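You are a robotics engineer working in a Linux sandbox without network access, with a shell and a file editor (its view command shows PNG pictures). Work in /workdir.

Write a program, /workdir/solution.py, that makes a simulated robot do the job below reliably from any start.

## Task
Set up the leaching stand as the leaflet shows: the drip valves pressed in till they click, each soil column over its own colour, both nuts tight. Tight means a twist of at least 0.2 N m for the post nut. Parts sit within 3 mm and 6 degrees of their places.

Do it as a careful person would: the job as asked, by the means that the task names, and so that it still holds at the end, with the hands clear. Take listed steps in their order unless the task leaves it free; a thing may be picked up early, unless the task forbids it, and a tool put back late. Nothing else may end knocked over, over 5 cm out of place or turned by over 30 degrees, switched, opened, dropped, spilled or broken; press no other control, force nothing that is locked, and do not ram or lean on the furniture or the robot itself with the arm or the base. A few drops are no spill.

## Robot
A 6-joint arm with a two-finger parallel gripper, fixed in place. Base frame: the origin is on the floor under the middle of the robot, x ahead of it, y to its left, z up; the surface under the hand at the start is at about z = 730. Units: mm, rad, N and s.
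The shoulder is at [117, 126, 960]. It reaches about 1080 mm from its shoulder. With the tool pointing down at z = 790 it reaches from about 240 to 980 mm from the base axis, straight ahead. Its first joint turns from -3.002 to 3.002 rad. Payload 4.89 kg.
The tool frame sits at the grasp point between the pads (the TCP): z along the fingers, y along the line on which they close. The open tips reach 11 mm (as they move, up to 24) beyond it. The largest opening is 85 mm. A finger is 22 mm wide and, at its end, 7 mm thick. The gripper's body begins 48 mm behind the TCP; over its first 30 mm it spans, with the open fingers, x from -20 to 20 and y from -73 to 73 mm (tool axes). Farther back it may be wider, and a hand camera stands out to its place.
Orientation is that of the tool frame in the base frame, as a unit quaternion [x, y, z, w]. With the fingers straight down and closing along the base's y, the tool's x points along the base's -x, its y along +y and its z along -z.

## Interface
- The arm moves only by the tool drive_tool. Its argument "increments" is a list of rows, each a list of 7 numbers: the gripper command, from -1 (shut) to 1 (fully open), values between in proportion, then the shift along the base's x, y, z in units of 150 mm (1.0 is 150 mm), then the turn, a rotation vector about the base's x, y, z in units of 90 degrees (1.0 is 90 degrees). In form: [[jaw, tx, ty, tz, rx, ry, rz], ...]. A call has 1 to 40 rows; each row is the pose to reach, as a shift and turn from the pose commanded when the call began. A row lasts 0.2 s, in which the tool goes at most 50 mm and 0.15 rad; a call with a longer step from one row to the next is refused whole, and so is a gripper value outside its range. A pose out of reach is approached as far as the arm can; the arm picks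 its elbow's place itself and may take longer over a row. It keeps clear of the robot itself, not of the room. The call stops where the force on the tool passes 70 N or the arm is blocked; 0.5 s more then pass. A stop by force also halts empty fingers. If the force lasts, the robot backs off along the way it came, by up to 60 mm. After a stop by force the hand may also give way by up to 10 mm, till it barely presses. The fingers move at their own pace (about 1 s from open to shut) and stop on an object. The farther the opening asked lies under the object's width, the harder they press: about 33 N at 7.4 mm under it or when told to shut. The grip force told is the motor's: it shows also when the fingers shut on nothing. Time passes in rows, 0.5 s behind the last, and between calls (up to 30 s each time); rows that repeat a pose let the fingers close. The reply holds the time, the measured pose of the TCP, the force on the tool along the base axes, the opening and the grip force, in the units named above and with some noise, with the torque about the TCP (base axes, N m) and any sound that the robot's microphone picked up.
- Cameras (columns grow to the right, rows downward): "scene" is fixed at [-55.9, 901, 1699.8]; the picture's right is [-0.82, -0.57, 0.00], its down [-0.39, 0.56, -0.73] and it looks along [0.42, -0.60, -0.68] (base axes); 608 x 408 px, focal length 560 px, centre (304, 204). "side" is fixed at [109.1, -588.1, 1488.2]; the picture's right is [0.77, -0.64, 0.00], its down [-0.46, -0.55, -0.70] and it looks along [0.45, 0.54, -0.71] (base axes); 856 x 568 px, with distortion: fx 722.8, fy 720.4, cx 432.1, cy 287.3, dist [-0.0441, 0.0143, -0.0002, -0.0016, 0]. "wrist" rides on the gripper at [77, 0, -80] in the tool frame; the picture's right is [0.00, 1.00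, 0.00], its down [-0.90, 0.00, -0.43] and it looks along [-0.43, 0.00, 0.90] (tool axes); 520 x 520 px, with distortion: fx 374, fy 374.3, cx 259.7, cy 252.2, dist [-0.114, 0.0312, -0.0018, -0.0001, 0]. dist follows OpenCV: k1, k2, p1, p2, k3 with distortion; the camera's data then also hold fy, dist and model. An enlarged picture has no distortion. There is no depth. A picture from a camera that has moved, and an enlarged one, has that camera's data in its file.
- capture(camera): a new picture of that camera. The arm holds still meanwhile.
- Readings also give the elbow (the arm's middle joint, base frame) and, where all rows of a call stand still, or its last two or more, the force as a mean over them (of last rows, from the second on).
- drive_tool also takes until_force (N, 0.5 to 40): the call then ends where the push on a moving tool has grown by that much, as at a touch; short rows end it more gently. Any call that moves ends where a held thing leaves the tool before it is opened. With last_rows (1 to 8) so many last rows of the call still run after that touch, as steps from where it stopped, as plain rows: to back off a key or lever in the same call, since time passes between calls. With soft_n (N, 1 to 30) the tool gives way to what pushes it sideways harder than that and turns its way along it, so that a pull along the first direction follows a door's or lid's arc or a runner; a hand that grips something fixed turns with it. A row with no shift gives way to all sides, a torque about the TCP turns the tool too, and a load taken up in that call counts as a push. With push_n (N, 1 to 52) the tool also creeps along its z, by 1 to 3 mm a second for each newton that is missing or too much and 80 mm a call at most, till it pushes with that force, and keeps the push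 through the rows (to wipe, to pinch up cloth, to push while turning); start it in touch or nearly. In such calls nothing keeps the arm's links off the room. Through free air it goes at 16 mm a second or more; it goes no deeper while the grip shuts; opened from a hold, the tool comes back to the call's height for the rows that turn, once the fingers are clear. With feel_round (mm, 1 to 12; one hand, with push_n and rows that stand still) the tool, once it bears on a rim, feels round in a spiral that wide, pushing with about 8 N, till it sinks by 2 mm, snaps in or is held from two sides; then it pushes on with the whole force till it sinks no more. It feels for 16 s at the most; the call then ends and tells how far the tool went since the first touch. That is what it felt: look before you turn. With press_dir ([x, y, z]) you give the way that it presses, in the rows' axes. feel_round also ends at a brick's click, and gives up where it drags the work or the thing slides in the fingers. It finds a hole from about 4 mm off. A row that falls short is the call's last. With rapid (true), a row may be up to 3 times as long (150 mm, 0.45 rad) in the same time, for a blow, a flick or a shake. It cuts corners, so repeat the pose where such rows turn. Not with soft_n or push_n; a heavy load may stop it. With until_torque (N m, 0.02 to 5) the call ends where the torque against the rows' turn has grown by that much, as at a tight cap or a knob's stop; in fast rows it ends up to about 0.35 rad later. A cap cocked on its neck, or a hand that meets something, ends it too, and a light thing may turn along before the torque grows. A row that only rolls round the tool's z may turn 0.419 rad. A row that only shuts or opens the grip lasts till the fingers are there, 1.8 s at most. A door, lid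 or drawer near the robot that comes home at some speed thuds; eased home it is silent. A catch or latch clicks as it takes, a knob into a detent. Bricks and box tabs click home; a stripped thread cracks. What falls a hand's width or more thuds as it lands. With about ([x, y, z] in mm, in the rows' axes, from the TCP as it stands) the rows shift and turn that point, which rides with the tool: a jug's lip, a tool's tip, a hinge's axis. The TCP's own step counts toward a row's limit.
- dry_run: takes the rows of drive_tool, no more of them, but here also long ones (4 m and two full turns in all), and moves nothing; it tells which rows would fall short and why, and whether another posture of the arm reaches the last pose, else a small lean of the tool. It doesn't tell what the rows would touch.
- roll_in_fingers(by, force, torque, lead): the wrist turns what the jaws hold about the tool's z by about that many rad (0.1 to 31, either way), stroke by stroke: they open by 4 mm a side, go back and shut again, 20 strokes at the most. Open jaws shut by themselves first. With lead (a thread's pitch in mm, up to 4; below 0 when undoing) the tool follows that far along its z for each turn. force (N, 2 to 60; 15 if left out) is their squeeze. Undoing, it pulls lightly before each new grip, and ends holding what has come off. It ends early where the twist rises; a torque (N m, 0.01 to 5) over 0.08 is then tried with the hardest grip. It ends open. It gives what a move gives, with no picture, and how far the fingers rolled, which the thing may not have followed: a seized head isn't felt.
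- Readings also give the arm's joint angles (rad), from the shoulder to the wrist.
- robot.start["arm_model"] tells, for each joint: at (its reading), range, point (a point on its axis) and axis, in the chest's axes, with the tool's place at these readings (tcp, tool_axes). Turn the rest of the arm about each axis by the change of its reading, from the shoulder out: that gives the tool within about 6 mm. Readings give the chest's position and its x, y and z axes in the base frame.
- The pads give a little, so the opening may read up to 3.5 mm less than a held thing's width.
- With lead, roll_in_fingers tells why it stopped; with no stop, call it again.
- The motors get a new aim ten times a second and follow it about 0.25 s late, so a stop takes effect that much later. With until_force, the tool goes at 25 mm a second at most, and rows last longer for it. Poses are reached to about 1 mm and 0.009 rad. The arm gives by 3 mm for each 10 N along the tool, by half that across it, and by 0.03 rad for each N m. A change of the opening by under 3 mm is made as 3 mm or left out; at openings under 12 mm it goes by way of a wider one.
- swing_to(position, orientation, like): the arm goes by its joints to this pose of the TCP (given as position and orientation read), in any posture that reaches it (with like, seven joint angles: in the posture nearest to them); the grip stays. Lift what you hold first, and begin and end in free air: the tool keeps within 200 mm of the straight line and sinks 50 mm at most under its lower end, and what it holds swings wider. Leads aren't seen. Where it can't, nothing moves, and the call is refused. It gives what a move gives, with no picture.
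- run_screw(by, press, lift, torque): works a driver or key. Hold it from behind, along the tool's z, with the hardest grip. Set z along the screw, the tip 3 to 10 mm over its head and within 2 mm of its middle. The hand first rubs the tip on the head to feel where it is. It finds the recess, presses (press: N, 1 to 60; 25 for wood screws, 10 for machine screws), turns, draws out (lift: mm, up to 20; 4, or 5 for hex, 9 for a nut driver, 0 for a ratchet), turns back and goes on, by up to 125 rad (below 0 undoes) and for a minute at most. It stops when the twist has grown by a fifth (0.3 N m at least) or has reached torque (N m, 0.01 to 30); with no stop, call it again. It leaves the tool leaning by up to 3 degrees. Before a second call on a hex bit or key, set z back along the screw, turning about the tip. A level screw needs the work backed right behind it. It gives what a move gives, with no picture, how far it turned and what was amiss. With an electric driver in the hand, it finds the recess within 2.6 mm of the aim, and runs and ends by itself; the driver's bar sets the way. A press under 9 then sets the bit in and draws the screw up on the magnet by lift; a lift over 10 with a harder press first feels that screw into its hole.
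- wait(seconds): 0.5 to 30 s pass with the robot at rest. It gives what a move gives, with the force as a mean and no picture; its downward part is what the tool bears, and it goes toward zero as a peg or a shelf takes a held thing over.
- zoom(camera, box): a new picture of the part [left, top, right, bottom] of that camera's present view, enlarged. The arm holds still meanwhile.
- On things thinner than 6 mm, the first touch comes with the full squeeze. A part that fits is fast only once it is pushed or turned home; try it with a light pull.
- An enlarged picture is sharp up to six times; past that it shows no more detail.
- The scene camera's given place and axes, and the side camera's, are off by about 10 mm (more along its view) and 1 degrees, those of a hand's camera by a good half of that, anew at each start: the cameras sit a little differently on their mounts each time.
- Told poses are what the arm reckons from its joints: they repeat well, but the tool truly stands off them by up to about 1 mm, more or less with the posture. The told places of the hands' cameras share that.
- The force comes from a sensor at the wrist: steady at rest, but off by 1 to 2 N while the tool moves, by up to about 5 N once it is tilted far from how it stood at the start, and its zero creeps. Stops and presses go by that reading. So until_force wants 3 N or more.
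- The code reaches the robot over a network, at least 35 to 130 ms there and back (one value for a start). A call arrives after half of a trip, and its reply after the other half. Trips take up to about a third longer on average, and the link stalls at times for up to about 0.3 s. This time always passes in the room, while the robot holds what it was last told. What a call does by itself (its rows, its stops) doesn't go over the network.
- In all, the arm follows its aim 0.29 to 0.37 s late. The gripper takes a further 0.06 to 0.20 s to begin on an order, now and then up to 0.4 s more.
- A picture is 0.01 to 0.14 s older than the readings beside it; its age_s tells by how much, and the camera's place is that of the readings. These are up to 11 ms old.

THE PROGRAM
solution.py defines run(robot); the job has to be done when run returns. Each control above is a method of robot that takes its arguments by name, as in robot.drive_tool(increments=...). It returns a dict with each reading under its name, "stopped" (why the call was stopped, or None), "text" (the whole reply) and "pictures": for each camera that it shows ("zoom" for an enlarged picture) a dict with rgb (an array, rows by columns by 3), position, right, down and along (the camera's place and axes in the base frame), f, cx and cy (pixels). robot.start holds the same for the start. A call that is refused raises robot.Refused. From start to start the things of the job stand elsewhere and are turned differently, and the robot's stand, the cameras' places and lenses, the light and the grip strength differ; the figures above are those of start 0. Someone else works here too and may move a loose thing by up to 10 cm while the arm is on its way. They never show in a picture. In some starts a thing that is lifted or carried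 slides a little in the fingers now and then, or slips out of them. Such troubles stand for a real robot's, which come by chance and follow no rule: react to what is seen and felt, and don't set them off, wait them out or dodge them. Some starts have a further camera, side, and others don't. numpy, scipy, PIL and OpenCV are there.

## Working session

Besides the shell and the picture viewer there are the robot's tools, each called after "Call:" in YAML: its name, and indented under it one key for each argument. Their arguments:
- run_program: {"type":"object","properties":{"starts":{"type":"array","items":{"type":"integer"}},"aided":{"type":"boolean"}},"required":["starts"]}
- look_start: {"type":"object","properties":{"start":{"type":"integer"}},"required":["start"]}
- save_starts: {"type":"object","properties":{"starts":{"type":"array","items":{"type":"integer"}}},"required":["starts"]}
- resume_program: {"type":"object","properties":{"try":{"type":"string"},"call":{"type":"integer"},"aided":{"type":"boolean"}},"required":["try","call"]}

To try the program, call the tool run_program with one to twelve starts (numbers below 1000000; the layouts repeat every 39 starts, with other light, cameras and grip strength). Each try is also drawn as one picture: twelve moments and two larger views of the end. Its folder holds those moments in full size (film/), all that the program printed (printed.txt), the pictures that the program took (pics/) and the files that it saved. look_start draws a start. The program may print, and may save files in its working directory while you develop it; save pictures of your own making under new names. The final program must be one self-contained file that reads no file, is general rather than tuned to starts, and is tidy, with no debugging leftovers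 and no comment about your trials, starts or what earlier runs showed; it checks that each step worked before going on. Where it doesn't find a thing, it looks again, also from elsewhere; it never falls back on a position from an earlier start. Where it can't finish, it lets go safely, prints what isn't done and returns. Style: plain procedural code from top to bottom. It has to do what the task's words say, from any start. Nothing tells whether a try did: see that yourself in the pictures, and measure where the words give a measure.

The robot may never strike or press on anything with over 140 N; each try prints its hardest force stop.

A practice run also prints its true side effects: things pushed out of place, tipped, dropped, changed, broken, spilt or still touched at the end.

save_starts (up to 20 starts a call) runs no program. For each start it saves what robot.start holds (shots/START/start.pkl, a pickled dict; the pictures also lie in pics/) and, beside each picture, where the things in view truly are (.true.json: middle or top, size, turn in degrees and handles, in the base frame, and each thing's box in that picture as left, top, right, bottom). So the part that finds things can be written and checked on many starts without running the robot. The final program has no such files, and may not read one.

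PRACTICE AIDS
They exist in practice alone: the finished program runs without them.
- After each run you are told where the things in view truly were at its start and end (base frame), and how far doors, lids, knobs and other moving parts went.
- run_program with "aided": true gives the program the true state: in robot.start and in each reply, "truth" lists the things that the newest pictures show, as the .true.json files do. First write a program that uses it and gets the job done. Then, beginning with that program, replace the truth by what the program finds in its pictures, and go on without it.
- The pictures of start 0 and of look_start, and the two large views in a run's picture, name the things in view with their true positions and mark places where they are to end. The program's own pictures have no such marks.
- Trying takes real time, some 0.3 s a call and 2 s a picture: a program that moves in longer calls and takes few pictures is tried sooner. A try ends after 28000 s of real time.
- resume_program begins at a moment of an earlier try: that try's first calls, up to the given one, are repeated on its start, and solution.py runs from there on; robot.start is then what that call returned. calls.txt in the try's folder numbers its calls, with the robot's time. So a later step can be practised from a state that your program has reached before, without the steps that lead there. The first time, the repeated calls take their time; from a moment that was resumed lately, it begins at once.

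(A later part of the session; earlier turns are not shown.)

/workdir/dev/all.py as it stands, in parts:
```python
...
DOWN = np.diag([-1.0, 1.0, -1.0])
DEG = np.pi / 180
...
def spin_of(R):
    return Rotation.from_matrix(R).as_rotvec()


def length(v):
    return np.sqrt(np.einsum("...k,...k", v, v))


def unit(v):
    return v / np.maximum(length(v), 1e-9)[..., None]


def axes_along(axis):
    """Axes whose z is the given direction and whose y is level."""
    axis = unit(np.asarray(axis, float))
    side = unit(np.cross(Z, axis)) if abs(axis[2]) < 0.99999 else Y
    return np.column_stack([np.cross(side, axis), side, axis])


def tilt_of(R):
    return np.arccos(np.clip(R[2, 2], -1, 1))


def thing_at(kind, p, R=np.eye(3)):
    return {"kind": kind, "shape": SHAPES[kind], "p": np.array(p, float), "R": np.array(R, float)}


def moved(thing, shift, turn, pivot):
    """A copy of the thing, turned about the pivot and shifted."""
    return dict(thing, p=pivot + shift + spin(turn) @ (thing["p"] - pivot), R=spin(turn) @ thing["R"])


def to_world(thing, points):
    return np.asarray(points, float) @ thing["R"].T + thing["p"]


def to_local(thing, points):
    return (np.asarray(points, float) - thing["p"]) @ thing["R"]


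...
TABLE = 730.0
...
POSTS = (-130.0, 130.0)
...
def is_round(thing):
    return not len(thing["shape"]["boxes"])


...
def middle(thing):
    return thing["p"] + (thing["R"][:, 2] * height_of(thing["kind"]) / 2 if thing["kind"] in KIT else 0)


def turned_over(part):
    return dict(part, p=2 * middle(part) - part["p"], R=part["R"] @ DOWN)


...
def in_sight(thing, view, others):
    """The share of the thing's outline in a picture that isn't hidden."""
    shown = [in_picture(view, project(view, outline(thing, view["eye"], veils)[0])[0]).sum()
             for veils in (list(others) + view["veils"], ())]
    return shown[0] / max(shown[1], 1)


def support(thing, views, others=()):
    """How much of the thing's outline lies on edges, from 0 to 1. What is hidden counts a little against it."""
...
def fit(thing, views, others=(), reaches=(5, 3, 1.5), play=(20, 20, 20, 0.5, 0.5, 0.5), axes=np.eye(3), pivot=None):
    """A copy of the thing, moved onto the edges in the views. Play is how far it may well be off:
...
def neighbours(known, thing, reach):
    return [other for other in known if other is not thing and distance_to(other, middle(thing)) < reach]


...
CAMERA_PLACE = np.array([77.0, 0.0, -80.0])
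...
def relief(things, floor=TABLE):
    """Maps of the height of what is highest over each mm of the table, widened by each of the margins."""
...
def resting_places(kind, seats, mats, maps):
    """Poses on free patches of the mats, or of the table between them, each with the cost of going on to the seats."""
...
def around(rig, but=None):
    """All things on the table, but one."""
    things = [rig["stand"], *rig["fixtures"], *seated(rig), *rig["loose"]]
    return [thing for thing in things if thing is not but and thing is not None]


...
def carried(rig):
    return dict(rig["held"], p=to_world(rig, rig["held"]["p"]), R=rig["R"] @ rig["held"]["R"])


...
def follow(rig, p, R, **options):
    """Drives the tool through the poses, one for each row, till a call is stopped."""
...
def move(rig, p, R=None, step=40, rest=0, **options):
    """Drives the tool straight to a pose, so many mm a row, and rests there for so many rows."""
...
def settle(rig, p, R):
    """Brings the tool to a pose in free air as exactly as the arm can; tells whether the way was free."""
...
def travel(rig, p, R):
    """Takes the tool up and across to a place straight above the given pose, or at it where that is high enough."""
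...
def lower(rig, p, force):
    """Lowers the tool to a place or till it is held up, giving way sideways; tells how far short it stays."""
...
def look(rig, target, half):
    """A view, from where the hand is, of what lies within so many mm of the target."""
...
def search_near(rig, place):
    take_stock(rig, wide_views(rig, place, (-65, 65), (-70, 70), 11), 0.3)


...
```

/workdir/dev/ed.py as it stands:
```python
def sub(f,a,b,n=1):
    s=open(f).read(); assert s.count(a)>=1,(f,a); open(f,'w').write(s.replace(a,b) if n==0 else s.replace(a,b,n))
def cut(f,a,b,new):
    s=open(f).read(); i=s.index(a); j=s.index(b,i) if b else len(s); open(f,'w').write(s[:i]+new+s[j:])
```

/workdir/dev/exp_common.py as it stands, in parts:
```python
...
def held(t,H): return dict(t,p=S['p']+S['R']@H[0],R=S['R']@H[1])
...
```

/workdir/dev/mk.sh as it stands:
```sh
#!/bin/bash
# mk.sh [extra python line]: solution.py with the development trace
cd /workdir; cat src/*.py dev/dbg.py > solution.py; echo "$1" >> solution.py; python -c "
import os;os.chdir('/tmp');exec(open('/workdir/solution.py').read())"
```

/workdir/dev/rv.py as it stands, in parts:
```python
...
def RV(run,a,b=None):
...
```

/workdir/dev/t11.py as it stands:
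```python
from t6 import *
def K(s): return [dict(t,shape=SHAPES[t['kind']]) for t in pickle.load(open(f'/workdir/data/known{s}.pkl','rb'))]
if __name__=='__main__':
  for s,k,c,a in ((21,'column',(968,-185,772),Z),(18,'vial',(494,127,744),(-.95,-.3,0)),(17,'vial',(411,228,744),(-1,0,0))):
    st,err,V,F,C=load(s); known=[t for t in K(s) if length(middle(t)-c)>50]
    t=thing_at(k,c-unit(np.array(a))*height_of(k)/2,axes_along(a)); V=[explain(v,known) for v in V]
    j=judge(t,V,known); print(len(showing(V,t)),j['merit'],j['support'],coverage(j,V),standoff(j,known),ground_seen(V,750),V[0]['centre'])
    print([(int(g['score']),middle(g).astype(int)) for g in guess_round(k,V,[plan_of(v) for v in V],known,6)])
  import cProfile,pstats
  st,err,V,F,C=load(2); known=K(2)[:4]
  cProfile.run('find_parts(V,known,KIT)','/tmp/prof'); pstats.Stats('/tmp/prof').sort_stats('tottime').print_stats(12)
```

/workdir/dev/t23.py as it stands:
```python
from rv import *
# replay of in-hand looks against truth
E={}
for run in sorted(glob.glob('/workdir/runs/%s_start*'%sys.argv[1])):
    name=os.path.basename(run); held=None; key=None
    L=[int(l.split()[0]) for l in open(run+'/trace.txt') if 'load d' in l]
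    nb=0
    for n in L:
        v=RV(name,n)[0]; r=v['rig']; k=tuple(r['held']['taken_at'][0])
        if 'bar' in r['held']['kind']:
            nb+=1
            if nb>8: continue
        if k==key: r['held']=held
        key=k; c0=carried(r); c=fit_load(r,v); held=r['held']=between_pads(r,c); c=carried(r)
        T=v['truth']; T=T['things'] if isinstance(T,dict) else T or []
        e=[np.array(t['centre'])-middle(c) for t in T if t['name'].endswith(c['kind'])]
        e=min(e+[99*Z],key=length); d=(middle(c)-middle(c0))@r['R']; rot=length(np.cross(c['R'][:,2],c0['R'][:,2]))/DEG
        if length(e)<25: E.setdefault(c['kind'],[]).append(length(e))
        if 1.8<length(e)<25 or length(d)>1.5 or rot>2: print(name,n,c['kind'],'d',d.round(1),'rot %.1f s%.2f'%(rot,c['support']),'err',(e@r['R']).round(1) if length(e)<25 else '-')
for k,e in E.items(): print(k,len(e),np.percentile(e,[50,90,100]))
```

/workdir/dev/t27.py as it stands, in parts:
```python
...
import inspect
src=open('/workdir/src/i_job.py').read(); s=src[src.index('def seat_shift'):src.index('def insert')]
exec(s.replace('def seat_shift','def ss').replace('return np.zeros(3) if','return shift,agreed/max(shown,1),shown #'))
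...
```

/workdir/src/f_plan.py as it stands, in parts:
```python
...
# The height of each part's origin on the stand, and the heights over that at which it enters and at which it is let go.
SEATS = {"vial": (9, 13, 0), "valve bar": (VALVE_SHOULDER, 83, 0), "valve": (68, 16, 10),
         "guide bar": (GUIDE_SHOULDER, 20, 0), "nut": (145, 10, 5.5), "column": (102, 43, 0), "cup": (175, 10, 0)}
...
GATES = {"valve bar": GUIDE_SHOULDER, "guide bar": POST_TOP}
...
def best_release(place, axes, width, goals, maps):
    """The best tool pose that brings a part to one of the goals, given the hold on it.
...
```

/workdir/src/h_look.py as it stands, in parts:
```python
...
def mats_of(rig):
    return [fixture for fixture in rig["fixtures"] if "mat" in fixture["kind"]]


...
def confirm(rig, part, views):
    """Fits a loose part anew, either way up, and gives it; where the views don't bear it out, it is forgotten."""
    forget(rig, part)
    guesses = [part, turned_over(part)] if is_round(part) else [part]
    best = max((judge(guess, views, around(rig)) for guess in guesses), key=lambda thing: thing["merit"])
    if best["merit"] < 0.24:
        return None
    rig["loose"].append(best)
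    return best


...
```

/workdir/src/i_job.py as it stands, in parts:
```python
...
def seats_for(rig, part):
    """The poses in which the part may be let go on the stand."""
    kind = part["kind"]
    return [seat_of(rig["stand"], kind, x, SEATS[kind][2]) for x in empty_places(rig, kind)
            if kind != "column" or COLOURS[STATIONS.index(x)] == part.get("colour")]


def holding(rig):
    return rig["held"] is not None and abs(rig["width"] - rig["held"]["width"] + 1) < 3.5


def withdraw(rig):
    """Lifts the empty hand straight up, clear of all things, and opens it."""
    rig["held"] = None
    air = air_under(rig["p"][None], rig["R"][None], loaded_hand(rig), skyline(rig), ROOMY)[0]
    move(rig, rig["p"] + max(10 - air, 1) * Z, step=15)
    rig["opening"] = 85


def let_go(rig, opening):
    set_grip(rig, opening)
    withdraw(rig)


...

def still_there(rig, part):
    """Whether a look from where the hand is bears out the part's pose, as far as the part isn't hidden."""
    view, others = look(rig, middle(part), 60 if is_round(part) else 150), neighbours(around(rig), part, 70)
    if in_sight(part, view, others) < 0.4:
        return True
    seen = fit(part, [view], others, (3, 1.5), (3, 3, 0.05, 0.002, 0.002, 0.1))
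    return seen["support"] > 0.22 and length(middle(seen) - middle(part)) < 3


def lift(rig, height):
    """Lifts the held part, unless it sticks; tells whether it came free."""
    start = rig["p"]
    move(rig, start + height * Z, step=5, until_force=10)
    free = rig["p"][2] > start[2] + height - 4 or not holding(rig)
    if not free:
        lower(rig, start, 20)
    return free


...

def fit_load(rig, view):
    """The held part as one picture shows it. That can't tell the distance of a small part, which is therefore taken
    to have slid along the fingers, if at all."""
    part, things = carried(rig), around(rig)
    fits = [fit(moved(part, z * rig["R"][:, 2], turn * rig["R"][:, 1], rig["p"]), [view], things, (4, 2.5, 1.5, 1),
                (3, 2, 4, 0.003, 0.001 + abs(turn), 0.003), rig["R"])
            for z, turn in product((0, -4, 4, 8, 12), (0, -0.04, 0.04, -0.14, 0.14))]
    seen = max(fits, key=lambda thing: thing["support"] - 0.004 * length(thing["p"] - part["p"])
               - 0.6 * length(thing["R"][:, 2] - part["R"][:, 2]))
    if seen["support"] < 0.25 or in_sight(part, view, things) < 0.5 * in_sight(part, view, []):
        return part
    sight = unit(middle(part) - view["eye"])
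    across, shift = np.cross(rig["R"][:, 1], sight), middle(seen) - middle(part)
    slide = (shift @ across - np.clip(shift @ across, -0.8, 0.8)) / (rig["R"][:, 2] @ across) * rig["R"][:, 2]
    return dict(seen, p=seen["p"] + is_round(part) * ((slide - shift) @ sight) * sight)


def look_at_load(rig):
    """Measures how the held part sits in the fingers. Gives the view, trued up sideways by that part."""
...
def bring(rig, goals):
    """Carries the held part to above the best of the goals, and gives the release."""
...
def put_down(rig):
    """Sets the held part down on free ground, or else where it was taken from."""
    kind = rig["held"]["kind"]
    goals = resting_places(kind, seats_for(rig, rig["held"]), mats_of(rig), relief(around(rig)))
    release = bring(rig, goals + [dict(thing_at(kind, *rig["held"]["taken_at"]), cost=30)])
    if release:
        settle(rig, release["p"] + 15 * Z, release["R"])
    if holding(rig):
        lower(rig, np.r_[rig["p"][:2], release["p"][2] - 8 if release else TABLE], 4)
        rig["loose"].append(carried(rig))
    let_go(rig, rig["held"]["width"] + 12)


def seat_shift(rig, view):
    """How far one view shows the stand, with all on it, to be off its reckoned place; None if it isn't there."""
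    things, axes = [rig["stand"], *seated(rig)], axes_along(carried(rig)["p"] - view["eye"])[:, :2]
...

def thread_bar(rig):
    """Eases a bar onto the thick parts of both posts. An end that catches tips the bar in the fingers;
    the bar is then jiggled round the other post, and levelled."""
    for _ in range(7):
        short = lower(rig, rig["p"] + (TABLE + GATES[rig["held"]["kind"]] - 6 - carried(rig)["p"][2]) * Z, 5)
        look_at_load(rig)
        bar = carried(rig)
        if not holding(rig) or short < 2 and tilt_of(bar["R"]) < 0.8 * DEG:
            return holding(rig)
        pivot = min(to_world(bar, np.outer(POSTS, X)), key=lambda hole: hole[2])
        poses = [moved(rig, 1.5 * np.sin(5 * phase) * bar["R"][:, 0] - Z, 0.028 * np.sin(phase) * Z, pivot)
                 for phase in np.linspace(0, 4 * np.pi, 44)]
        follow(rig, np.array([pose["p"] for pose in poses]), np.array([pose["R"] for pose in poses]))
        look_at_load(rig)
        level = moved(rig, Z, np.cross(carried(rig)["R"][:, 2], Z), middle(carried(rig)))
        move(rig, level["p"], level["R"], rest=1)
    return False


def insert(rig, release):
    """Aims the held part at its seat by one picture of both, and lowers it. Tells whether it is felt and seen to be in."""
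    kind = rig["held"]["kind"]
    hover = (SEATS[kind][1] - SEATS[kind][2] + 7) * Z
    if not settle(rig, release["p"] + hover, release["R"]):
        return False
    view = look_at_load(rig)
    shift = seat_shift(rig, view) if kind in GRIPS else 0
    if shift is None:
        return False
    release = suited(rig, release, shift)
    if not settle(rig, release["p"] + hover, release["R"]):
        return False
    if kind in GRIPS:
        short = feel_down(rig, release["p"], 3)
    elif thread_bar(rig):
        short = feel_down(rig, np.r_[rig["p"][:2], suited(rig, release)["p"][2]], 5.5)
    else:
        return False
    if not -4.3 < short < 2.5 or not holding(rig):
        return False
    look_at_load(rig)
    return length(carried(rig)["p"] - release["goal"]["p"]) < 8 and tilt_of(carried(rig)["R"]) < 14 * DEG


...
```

View /workdir/pics/m.png

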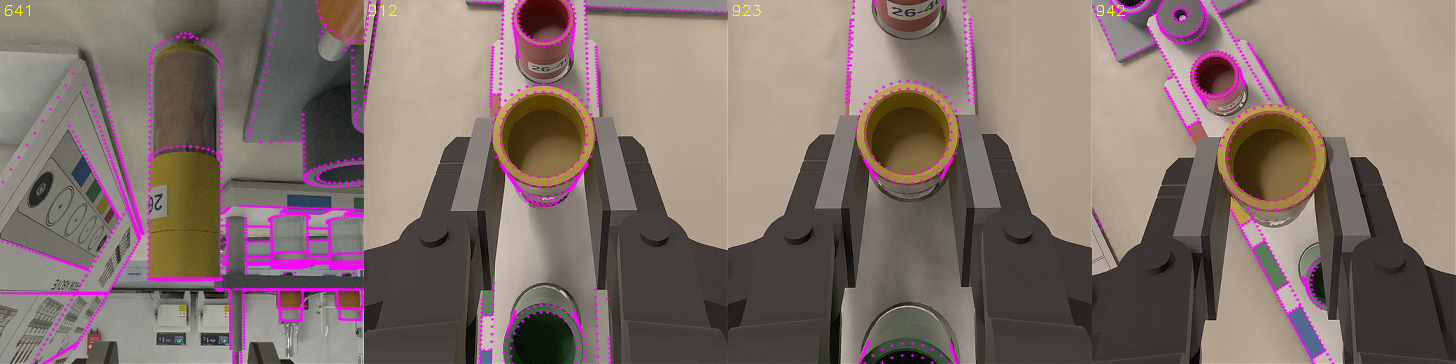

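```bash
cd /workdir && cat > /tmp/e.py <<'EOF'
exec(open('dev/ed.py').read())
f='src/i_job.py'
cut(f,'def still_there','def lift(','''def still_there(rig, part):
    """Whether a look from where the hand is bears out the part's pose, as far as the part isn't hidden."""
    view, others = look(rig, middle(part), 60 if is_round(part) else 150), neighbours(around(rig), part, 70)
    if in_sight(part, view, others) < 0.4:
        return True
    seen = fit(part, [view], others, (3, 1.5), (3, 3, 0.05, 0.002, 0.002, 0.1))
    across = np.cross(middle(seen) - middle(part), unit(middle(part) - view["eye"]))
    return seen["support"] > 0.22 and length(across) < 2.5


''')
sub(f,'''               - 0.6 * length(thing["R"][:, 2] - part["R"][:, 2]))
''','''               - 0.6 * length(thing["R"][:, 2] - part["R"][:, 2]))
    if fits[0]["support"] > 0.72 * seen["support"]:
        seen = fits[0]
''')
cut(f,'def thread_bar','def insert(','''def jiggle(rig, size):
    """Swings the held bar to and fro round its lower hole, and levels it."""
    bar = carried(rig)
    pivot = min(to_world(bar, np.outer(POSTS, X)), key=lambda hole: hole[2])
    poses = [moved(rig, size * np.sin(5 * phase) * bar["R"][:, 0], size * np.sin(phase) / 55 * Z, pivot)
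             for phase in np.linspace(0, 2 * np.pi, 22)]
    follow(rig, np.array([pose["p"] for pose in poses]), np.array([pose["R"] for pose in poses]))
    look_at_load(rig)
    level = moved(rig, 0, np.cross(carried(rig)["R"][:, 2], Z), middle(carried(rig)))
    move(rig, level["p"], level["R"], rest=1)


def thread_bar(rig):
    """Eases a bar onto the thick parts of both posts, step by step. An end that catches tips the bar in the fingers."""
    gate, depth, size = TABLE + GATES[rig["held"]["kind"]], 3.5, 1.3
    while depth < 11 and size < 3.3 and holding(rig):
        short = lower(rig, rig["p"] + (gate - depth - carried(rig)["p"][2]) * Z, 5)
        look_at_load(rig)
        if short < 2 and tilt_of(carried(rig)["R"]) < 0.9 * DEG:
            depth += 3.5
        else:
            move(rig, rig["p"] - np.clip(short - 1, 0, 1) * Z)
            jiggle(rig, size)
            size += 0.2
    return depth > 11


''')
sub(f,'''    if holding(rig):
        lower(rig, np.r_[rig["p"][:2], release["p"][2] - 8 if release else TABLE], 4)
        rig["loose"].append(carried(rig))
    let_go(rig, rig["held"]["width"] + 12)
''','''    if holding(rig):
        lower(rig, np.r_[rig["p"][:2], release["p"][2] - 8 if release else TABLE], 4)
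        rig["loose"].append(carried(rig))
        let_go(rig, rig["held"]["width"] + 12)
    else:
        withdraw(rig)
        search_near(rig, rig["p"])
''')
sub('src/f_plan.py','"valve": (68, 16, 10)','"valve": (68, 16, 5)')
EOF
python /tmp/e.py; cd dev; python t23.py 021 | cut -c1-120; cat > t32.py <<'EOF'
from rv import *
v=RV('029_start22',300,345)[-1]; rig=v['rig']; print(v['n'],rig['held']['p'],spin_of(rig['held']['R']@DOWN.T)/DEG,rig['held']['taken_at'])
maps=relief(around(rig)); g=[dict(thing_at('guide bar',*rig['held']['taken_at']),cost=30)]
print(best_release(to_local(rig["held"], 0 * Z), rig["held"]["R"].T, rig["held"]["width"], g, maps))
EOF
python t32.py
```

```text
021_start14 611 valve d [0.7 0.  1.4] rot 0.0 s0.54 err -
021_start14 782 guide bar d [-0.5  0.   3. ] rot 0.0 s0.77 err [-0.6  0.2  0.5]
021_start14 830 guide bar d [1.3 0.  0.9] rot 0.0 s0.61 err [-1.2  0.2  1.9]
021_start14 835 guide bar d [-0.1  0.  -0. ] rot 0.0 s0.66 err [-1.6  0.2  1.9]
021_start14 847 guide bar d [-0.7 -0.  -1.6] rot 0.0 s0.58 err [-0.7 -0.2  3.3]
021_start17 392 valve bar d [ 0.5 -0.   6.2] rot 0.0 s0.65 err [ 0.7  0.4 -0.6]
021_start21 480 valve d [ 0.6 -0.   1.7] rot 0.0 s0.67 err -
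021_start21 798 guide bar d [-0.3  0.   2.8] rot 0.0 s0.72 err [ 0.3 -0.1  0.4]
021_start5 954 column d [-0.6  0.  -1. ] rot 0.0 s0.70 err [ 1.6 -0.2  1.7]
021_start9 209 vial d [-0.6  0.  -1.7] rot 0.0 s0.58 err [ 0.  -0.6  0.8]
021_start9 261 vial d [ 0.1 -0.   0.1] rot 0.0 s0.61 err [ 1.4 -0.4 -1.3]
021_start9 1124 cup d [-0.6 -0.  -0.6] rot 0.0 s0.55 err [ 1.7  0.  -1.1]
021_start9 1127 cup d [-0.1  0.  -0.1] rot 0.0 s0.55 err [ 1.9 -0.2 -0.5]
vial 97 [0.67 1.23 1.93]
valve bar 25 [0.48 0.8  0.98]
valve 28 [0.65 0.92 1.31]
guide bar 23 [0.55 2.   3.35]
column 92 [0.7  1.15 2.37]
cup 81 [0.6  0.91 2.04]
329 [ 1.58  0.   16.68] [ 0.  33.9  0. ] (array([652.64, 396.58, 745.06]), array([[ 1.  ,  0.05, -0.  ],
       [-0.05,  1.  , -0.08],
       [-0.  ,  0.08,  1.  ]]))
{'cost': inf}
```

```bash
cd /workdir && cat > /tmp/e.py <<'EOF'
exec(open('dev/ed.py').read())
f='src/i_job.py'
cut(f,'def fit_load','    if seen["support"] < 0.25 or in_sight','''def credit(seen, expected):
    """How far a fit of the held part is to be believed: one that has it jump needs much more support."""
    shift, turn = length(middle(seen) - middle(expected)), length(seen["R"][:, 2] - expected["R"][:, 2])
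    return (seen["support"] - 0.004 * shift - 0.6 * turn) * (1 if shift < 3.5 and turn < 0.08 else 0.8)


def fit_load(rig, view):
    """The held part as one picture shows it. That can't tell the distance of a small part, which is therefore taken
    to have slid along the fingers, if at all."""
    part, things = carried(rig), around(rig)
    fits = [fit(moved(part, z * rig["R"][:, 2], turn * rig["R"][:, 1], rig["p"]), [view], things, (4, 2.5, 1.5, 1),
                (3, 2, 4, 0.003, 0.001 + abs(turn), 0.003), rig["R"])
            for z, turn in product((0, -4, 4, 8, 12), (0, -0.04, 0.04, -0.14, 0.14))]
    seen = max(fits, key=lambda thing: credit(thing, part))
''')
sub(f,'''    kind = rig["held"]["kind"]
    goals = resting_places(kind, seats_for(rig, rig["held"]), mats_of(rig), relief(around(rig)))
    release = bring(rig, goals + [dict(thing_at(kind, *rig["held"]["taken_at"]), cost=30)])
    if release:
        settle(rig, release["p"] + 15 * Z, release["R"])
''','''    former = dict(thing_at(rig["held"]["kind"], *rig["held"]["taken_at"]), cost=30)
    goals = resting_places(former["kind"], seats_for(rig, rig["held"]), mats_of(rig), relief(around(rig)))
    release = bring(rig, goals + [former])
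    if release:
        settle(rig, release["p"] + 15 * Z, release["R"])
    elif holding(rig):
        travel(rig, rig["p"] + middle(former) - middle(carried(rig)), rig["R"])
''')
f='src/h_look.py'
sub(f,'''    guesses = [part, turned_over(part)] if is_round(part) else [part]
''','''    side = axes_along(part["R"][:, 2])[:, 1]
    rolled = [moved(part, shift * side, turn * Z, middle(part)) for shift in (-12, -5, 5, 12) for turn in (-0.15, 0.15)]
    guesses = [part, turned_over(part), *rolled] if is_round(part) else [part]
''')
sub(f,'"""Fits a loose part anew, either way up, and gives it; where','"""Fits a loose part anew, also upside down or rolled aside, and gives it.\n    Where')
EOF
python /tmp/e.py; cd dev; (python t23.py 021; python t23.py 019) | cut -c1-120 > /tmp/a.txt & cd /workdir/dev; cat > t33.py <<'EOF'
from rv import *
import re
for s in (14,21,22,9):
  run='021_start%d'%s
  for l in open(f'/workdir/runs/{run}/trace.txt'):
    if ' confirm ' in l:
        n=int(l.split()[0]); V=RV(run,n-5,n)[-2:]
        if len(V)<2: continue
        rig=V[-1]['rig']; c=np.array(re.search(r'\[([^\]]*)\]',l).group(1).split(),float); part=min(rig['loose'],key=lambda p:length(middle(p)-c)); t0=time.time(); r=confirm(rig,part,V)
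        m=float(re.search(r' m(0\.\d+)',l).group(1))
        if 'LOST' in l or not r or length(middle(r)-c)>0.8 or abs(r['merit']-m)>0.05: print(s,' '.join(l.split())[:100],'->',r and (middle(r).round(1),round(r['merit'],2)),'%.1fs'%(time.time()-t0))
EOF
python t33.py; wait; cat /tmp/a.txt
```

```text
14 432 811 confirm <valve [597.7 317.5 748.1] ax[-90 43 -2] m0.39 s0.39 T-> -> (array([598.6, 321.1, 748.2]), np.float64(0.73)) 0.2s
14 459 853 confirm <valve [598.6 318.9 746.6] ax[-88 47 0] m0.38 s0.38 T-> -> (array([598.5, 320.9, 748.3]), np.float64(0.71)) 0.2s
21 394 732 confirm LOST <valve [655.6 339.5 748.1] ax[-95 30 -1] m0.70 s0.74 T-> -> (array([659. , 348.4, 748.3]), np.float64(0.69)) 0.2s
21 579 1119 confirm LOST <valve [ 884.8 -132.1 747.6] ax[-32 -95 -1] m0.72 s0.72 T-> -> (array([ 890.9, -136.6,  748.7]), np.float64(0.34)) 0.3s
21 722 1452 confirm <valve [655.3 337.9 748.1] ax[-100 8 -4] m0.32 s0.32 T-> -> (array([654.6, 333.9, 747.8]), np.float64(0.77)) 0.3s
22 628 1310 confirm LOST <valve [644.6 125.8 740.7] ax[56 83 0] m0.66 s0.66 T-> -> (array([630.6, 135. , 740. ]), np.float64(0.66)) 0.3s
021_start14 556 valve d [ 0.4 -0.   0.3] rot 2.0 s0.71 err -
021_start14 782 guide bar d [-0.5  0.   3. ] rot 0.0 s0.77 err [-0.6  0.2  0.5]
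021_start14 830 guide bar d [0.3 0.  2.4] rot 0.6 s0.72 err [-0.2  0.2  0.4]
021_start14 1087 column d [0.7 0.  2.5] rot 2.0 s0.61 err [-0.3 -0.7 -2.7]
021_start14 1274 cup d [0.3 0.  0.3] rot 2.5 s0.71 err [ 0.8 -0.  -1. ]
021_start17 258 vial d [ 0.2 -0.   0.1] rot 2.4 s0.56 err [ 0.1 -0.9  0.8]
021_start17 292 vial d [-0.1 -0.  -0. ] rot 2.9 s0.53 err [ 0.4  0.2 -0.7]
021_start17 392 valve bar d [1.5 0.  6. ] rot 2.3 s0.80 err [-0.4  0.4 -0.3]
021_start21 440 valve d [-0.5 -0.  -0.3] rot 2.2 s0.72 err -
021_start21 480 valve d [0.6 0.  1.7] rot 0.0 s0.67 err -
021_start21 733 valve d [ 0.6 -0.   0.5] rot 2.6 s0.73 err -
021_start21 748 valve d [ 0.6 -0.   1.2] rot 2.5 s0.78 err -
021_start21 798 guide bar d [-0.3 -0.   2.9] rot 0.1 s0.73 err [ 0.3 -0.1  0.3]
021_start21 1062 column d [ 0.7 -0.   3.6] rot 3.6 s0.64 err [-0.9  0.1 -4. ]
021_start22 659 valve d [0.2 0.  0.1] rot 2.4 s0.63 err -
021_start22 763 nut d [0.2 0.  0.2] rot 2.1 s0.65 err -
021_start22 935 column d [-0.7 -0.  -2.8] rot 2.3 s0.78 err [-0.7  0.1  2.3]
021_start22 937 column d [-0.  0. -0.] rot 0.0 s0.70 err [0.2 0.4 1.9]
021_start22 949 column d [-0.6  0.  -0.6] rot 2.2 s0.79 err [0.7 0.4 2.4]
021_start22 992 column d [-0.6  0.  -3.4] rot 3.4 s0.62 err [ 0.1 -0.3  3.3]
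021_start5 334 valve d [ 0.3 -0.   0.2] rot 2.9 s0.69 err -
021_start5 532 column d [-0.4 -0.  -0.2] rot 2.2 s0.67 err [0.3 0.1 0.2]
021_start5 702 nut d [ 0.3 -0.   0.2] rot 2.7 s0.70 err -
021_start5 738 nut d [ 0.2 -0.   0.1] rot 2.4 s0.75 err -
021_start5 745 nut d [ 0.1 -0.   0.1] rot 2.3 s0.71 err -
021_start5 954 column d [-0.6  0.  -1. ] rot 0.0 s0.70 err [ 1.6 -0.2  1.7]
021_start6 788 nut d [ 0.1 -0.   0.1] rot 3.3 s0.75 err -
021_start9 209 vial d [-0.6  0.  -1.7] rot 0.0 s0.58 err [ 0.  -0.6  0.8]
021_start9 261 vial d [ 0.1 -0.   0.1] rot 0.0 s0.61 err [ 1.4 -0.4 -1.3]
021_start9 388 valve d [ 0.3 -0.   0.2] rot 3.0 s0.59 err [-0.1 -0.   0.6]
021_start9 474 valve d [ 0.6 -0.   0.5] rot 2.2 s0.58 err -
021_start9 1124 cup d [-0.1  0.  -0.1] rot 2.0 s0.60 err [ 1.2  0.  -1.7]
vial 97 [0.71 1.27 1.93]
valve bar 25 [0.47 0.76 0.95]
valve 28 [0.62 0.99 1.31]
guide bar 23 [0.52 0.78 0.94]
column 92 [0.71 1.44 4.05]
cup 81 [0.62 0.96 2.07]
019_start0 372 valve d [-0.  0. -0.] rot 2.9 s0.59 err -
019_start0 439 valve d [-0.5 -0.  -0.4] rot 3.8 s0.61 err [ 0.6 -0.5  0.2]
019_start0 499 valve d [0.4 0.  0.3] rot 2.5 s0.53 err -
019_start0 523 valve d [0.3 0.  0.3] rot 2.0 s0.57 err -
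019_start0 753 valve d [-0.2 -0.  -0.2] rot 3.3 s0.66 err -
019_start0 787 valve d [-0.7  0.  -1.6] rot 0.0 s0.52 err -
019_start0 805 valve d [ 0.6 -0.   0.5] rot 4.0 s0.56 err -
019_start0 1086 column d [ 0.7 -0.   2. ] rot 1.7 s0.55 err [ 0.2 -0.1 -0.9]
019_start1 367 valve d [0. 0. 0.] rot 2.1 s0.68 err -
019_start1 370 valve d [0.4 0.  0.2] rot 2.8 s0.65 err -
019_start1 373 valve d [-0.3 -0.  -0.2] rot 3.1 s0.71 err -
019_start1 640 valve d [-0.2  0.  -0.1] rot 0.5 s0.65 err [-1.4  0.8  1.2]
019_start1 642 valve d [0.5 0.  0.4] rot 0.0 s0.64 err [-1.4  0.7  1. ]
019_start1 696 guide bar d [ 0.1 -0.   5.1] rot 0.0 s0.69 err [-0.  -0.5 -0.4]
019_start1 882 column d [0.1 0.  0.1] rot 0.0 s0.65 err [-1.1  0.3  2. ]
019_start1 887 column d [0.3 0.  0.2] rot 0.0 s0.63 err [-1.3 -0.   2.2]
019_start1 891 column d [0.7 0.  0.9] rot 2.3 s0.56 err [-1.7 -0.6  0.3]
019_start1 931 column d [0.7 0.  2.1] rot 2.5 s0.58 err [-0.8  0.2 -2. ]
019_start14 379 valve d [0.2 0.  0.1] rot 2.1 s0.63 err -
019_start14 534 valve d [ 0.5 -0.   0.5] rot 2.2 s0.63 err -
019_start20 356 valve d [-0.3  0.  -0.2] rot 3.5 s0.53 err [1.4 0.3 2.6]
019_start20 359 valve d [ 0.4 -0.   0.4] rot 1.6 s0.60 err [0.4 0.2 2.7]
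019_start20 361 valve d [-0.1  0.  -0.1] rot 0.7 s0.59 err [ 1.2 -0.5  2.7]
019_start20 369 valve d [ 0.6 -0.   2. ] rot 4.2 s0.66 err [ 0.3 -0.3  0.8]
019_start20 481 valve d [-0.5 -0.  -0.4] rot 2.3 s0.59 err -
019_start20 652 guide bar d [ 3.4  0.  -0.5] rot 0.0 s0.74 err [-0.2  0.   0.3]
019_start20 705 nut d [0.4 0.  0.3] rot 2.6 s0.69 err -
019_start6 408 valve d [-0.6  0.  -1.4] rot 0.0 s0.44 err -
019_start6 497 valve d [-0. -0. -0.] rot 3.2 s0.68 err [ 0.1  0.  -0.2]
019_start6 538 valve d [-0.4 -0.  -0.3] rot 4.3 s0.60 err [-1.  -0.4  0.4]
019_start6 614 valve d [ 0.2 -0.   0.2] rot 2.4 s0.61 err -
vial 74 [0.69 1.04 1.71]
valve bar 18 [0.51 0.77 1.2 ]
valve 19 [1.   2.75 3.01]
guide bar 10 [0.42 0.7  0.71]
column 30 [0.93 1.89 2.53]
cup 24 [0.73 1.05 1.18]
```

```bash
cd /workdir && cat > /tmp/e.py <<'EOF'
exec(open('dev/ed.py').read())
f='src/i_job.py'
sub(f,'''    sight = unit(middle(part) - view["eye"])
    across, shift = np.cross(rig["R"][:, 1], sight), middle(seen) - middle(part)
''','''    sight = unit(rig["p"] - view["eye"])
    across, shift = np.cross(rig["R"][:, 1], sight), to_world(seen, to_local(part, rig["p"])) - rig["p"]
''')
EOF
python /tmp/e.py; cd dev; cat > t34.py <<'EOF'
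from rv import *
for run in sorted(glob.glob('/workdir/runs/%s'%sys.argv[1])):
    name=os.path.basename(run); key=None; line=''
    for n in [int(l.split()[0]) for l in open(run+'/trace.txt') if 'load d' in l]:
        v=RV(name,n)[0]; r=v['rig']; k=tuple(r['held']['taken_at'][0])
        if r['held']['kind'] not in('valve',): continue
        if k!=key: held=r['held']; line+='\n%s %d %s view%d: '%(name[4:],n,held['kind'],np.arccos(held['R'][:,2]@unit(CAMERA_PLACE))/DEG)
        r['held']=held; key=k; part=carried(r)
        F=[fit(moved(part,0,t*r['R'][:,1],r['p']),[v],around(r),(4,2.5,1.5,1),(3,2,4,.003,.001+abs(t),.003),r['R']) for t in (0,-.04,.04)]
        b=max(F[1:],key=lambda f:f['support']); line+='(%.2f %+.1f %+.2f) '%(F[0]['support'],spin_of(b['R']@part['R'].T)@r['R'][:,1]/DEG,b['support']-F[0]['support'])
    print(line)
EOF
python t34.py '021_start2*' > /tmp/a.txt & python t34.py '019_start[01]'; wait; cat /tmp/a.txt
```

```text
start0 353 valve view16: (0.52 +1.0 +0.03) (0.56 +1.8 +0.04) (0.55 -1.8 +0.04) 
start0 437 valve view104: (0.49 -3.6 +0.05) (0.53 -3.8 +0.08) (0.52 -3.8 +0.05) 
start0 499 valve view46: (0.46 +2.8 +0.07) 
start0 523 valve view16: (0.50 +2.1 +0.07) (0.52 +2.1 +0.07) (0.53 +1.8 +0.03) 
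start0 613 valve view61: (0.49 +2.2 +0.03) 
start0 639 valve view16: (0.49 +1.7 +0.03) (0.52 +1.7 +0.04) (0.52 +1.4 +0.02) 
start0 753 valve view103: (0.60 -3.3 +0.06) (0.60 -3.2 +0.05) (0.62 -3.3 +0.05) (0.55 +4.3 +0.06) (0.53 +3.9 +0.08) (0.61 +4.0 +0.02) (0.57 +3.7 +0.03) 

start1 367 valve view104: (0.65 -2.1 +0.03) (0.65 -2.6 +0.05) (0.65 -2.6 +0.07) (0.60 -2.7 +0.10) 
start1 425 valve view103: (0.68 -1.6 +0.00) (0.69 -1.6 +0.03) (0.68 -1.8 +0.01) (0.65 -1.3 +0.01) 
start1 484 valve view133: (0.61 -0.6 +0.01) 
start1 512 valve view88: (0.70 +1.9 -0.02) (0.50 +1.7 +0.16) (0.64 -0.2 -0.00) 
start1 640 valve view16: (0.64 +0.6 +0.01) (0.62 +1.3 +0.02) (0.64 +1.0 +0.00) 

start21 326 valve view89: (0.70 +2.2 +0.04) (0.71 +2.1 -0.01) (0.66 -2.7 -0.01) 
start21 377 valve view90: (0.73 +2.3 +0.00) 
start21 427 valve view0: (0.67 +2.9 +0.02) (0.73 -0.7 +0.01) (0.72 +0.5 -0.00) 
start21 480 valve view119: (0.67 +2.0 +0.00) 
start21 509 valve view1: (0.71 +3.1 -0.00) (0.72 -0.5 +0.00) (0.73 -0.5 -0.00) 
start21 600 valve view46: (0.64 -3.6 +0.02) 
start21 625 valve view1: (0.73 +1.8 -0.01) (0.75 -0.4 -0.02) (0.73 +0.7 +0.00) 
start21 708 valve view133: (0.66 -1.9 -0.01) 
start21 733 valve view0: (0.67 +2.6 +0.07) (0.65 +2.5 +0.09) (0.68 +2.1 +0.06) 

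start22 324 valve view1: (0.67 +1.7 +0.02) (0.67 +2.0 -0.00) (0.68 +0.7 +0.01) 
start22 382 valve view16: (0.68 +1.2 +0.02) (0.69 +1.1 +0.03) (0.72 -0.1 +0.00) 
start22 446 valve view133: (0.27 +1.8 +0.02) 
start22 479 valve view1: (0.65 +1.4 +0.00) (0.70 +0.2 +0.00) (0.69 -0.7 +0.00) 
start22 611 valve view90: (0.65 +2.3 +0.00) 
start22 659 valve view15: (0.57 +2.8 +0.06) (0.57 +3.1 +0.09) (0.56 +2.8 +0.10) 
```

```bash
cd /workdir/dev; (python t23.py 021 | grep -E "column|cup|vial" | cut -c1-120; python t13.py 0 1 2 3 4 5 6 7 8 9 10 11) > /tmp/a.txt & cd /workdir/dev; python t13.py 12 13 14 15 16 17 18 19 20 21 22 23 24 25 | cut -c1-330; wait; cat /tmp/a.txt | cut -c1-330
```

```text
12: [valve relay1.6] [valve relay4.3] [valve relay1.2] [valve relay2.2] 16
13: [valve relay2.2] 9
14: [valve relay0.6] [valve relay1.6] [valve relay2.8] 19
15: [vial relay0.6] [valve relay1.8] [valve relay2.2] [valve relay0.6] 20
16: [valve relay0.8] [valve relay1.2] [valve relay2.4] [valve [ 715 -159  746]push8.9(3.3)] 20
17: [valve relay2.6] [valve relay0.6] [valve relay0.6] [valve relay2.0] [cup relay0.6] 25
18: [valve relay2.9] [valve END2.2] [valve relay1.4] 14
19: [vial relay1.5] (valve 3.8/35 4.9/59) [valve relay4.1] [cup relay0.6] 13
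20: (valve 6.4/30 1.9/59) [valve relay0.8] [valve relay0.6] [nut [ 676 -199  745]push6.6(6.6)] 16
21: [valve [ 885 -131  746]push5.2(5.0)] [valve END2.9] [valve END2.9] 12
22: [valve [ 765 -340  746]pushinf(-0.3) BLOCKER] [valve relay0.7] [valve [ 712 -282  747]push0.4(-0.5) BLOCKER] 17
23: [valve relay1.4] [valve [ 742 -254  746]push0.8(0.8) BLOCKER] 14
24: [vial relay0.7] [valve relay2.8] [valve relay1.1] [valve [ 682 -228  746]push7.8(7.6)] 14
25: [vial relay0.6] [valve relay1.6] [valve relay1.2] [valve relay1.6] [valve relay2.8] [column relay0.6] 20
021_start14 1274 cup d [0.7 0.  0.1] rot 2.5 s0.71 err [ 0.4 -0.  -0.8]
021_start17 292 vial d [-0.4 -0.   0.4] rot 2.9 s0.53 err [ 0.7  0.2 -1.2]
021_start21 1062 column d [2.7 0.  0.1] rot 3.9 s0.63 err [-3.4  0.1 -0.6]
021_start22 935 column d [-1.9  0.  -0.7] rot 2.3 s0.78 err [0.5 0.1 0.2]
021_start5 268 vial d [0.3 0.  0.2] rot 0.0 s0.71 err [-1.8  0.1 -0.5]
021_start5 532 column d [ 1.3  0.  -0.8] rot 2.2 s0.67 err [-1.4  0.1  0.8]
021_start5 954 column d [-0.6 -0.  -1.2] rot 0.0 s0.70 err [ 1.4 -0.2  1.7]
021_start9 209 vial d [-0.6  0.  -1.4] rot 0.0 s0.58 err [-0.1 -0.6  0.6]
021_start9 261 vial d [ 0.1 -0.   0.1] rot 0.0 s0.61 err [ 1.3 -0.4 -1.3]
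021_start9 1124 cup d [ 0.1 -0.  -0.4] rot 2.0 s0.60 err [ 0.9  0.  -1.4]
vial 97 [0.76 1.41 1.89]
column 92 [0.77 1.31 3.43]
cup 81 [0.65 1.   1.68]
0: [vial relay0.6] (valve 2.5/34 4.9/59) [valve END6.8] [valve relay1.3] 15
1: [vial relay0.6] (valve 3.1/31 4.9/59) [valve relay0.6] [valve [ 641 -292  746]pushinf(0.6)] 15
2: [valve relay1.5] [cup relay1.0] 11
3: [valve END4.8] [cup relay0.6] 11
4: [valve relay1.6] [valve relay1.6] 10
5: [valve relay0.8] [valve [ 790 -141  740]push-0.2(-2.0) BLOCKER] [valve [ 714 -253  747]push-0.4(-0.4) BLOCKER] 14
6: [valve END2.3] [valve END2.6] [valve [ 682 -311  746]push0.2(-0.2)] [valve relay0.9] [cup relay6.7] 18
7: [vial relay0.6] (valve 8.1/31 1.9/59) [valve relay2.3] [valve relay2.8] [cup relay0.6] 17
8: [vial [881 271 743]push0.2(-4.4) BLOCKER] [vial relay0.7] (valve 7.8/32 1.9/59) [valve relay2.2] [valve relay2.2] [column relay2.6] 12
9: [valve relay1.6] [valve [ 680 -245  746]push1.2(-3.4) BLOCKER] [valve relay1.3] [column relay2.3] 14
10: [valve relay1.8] [valve relay0.6] [valve relay1.2] 14
11: [vial relay0.7] (valve 2.5/30 4.9/60) [valve relay0.9] [valve relay0.6] 16
```

```bash
cd /workdir; df -h /workdir | tail -1; du -sh runs; rm -rf runs/00* runs/01[0-7]_*; dev/mk.sh
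```

```text
/dev/vda        252G  9.3G   72G  12% /
6.7G	runs
```

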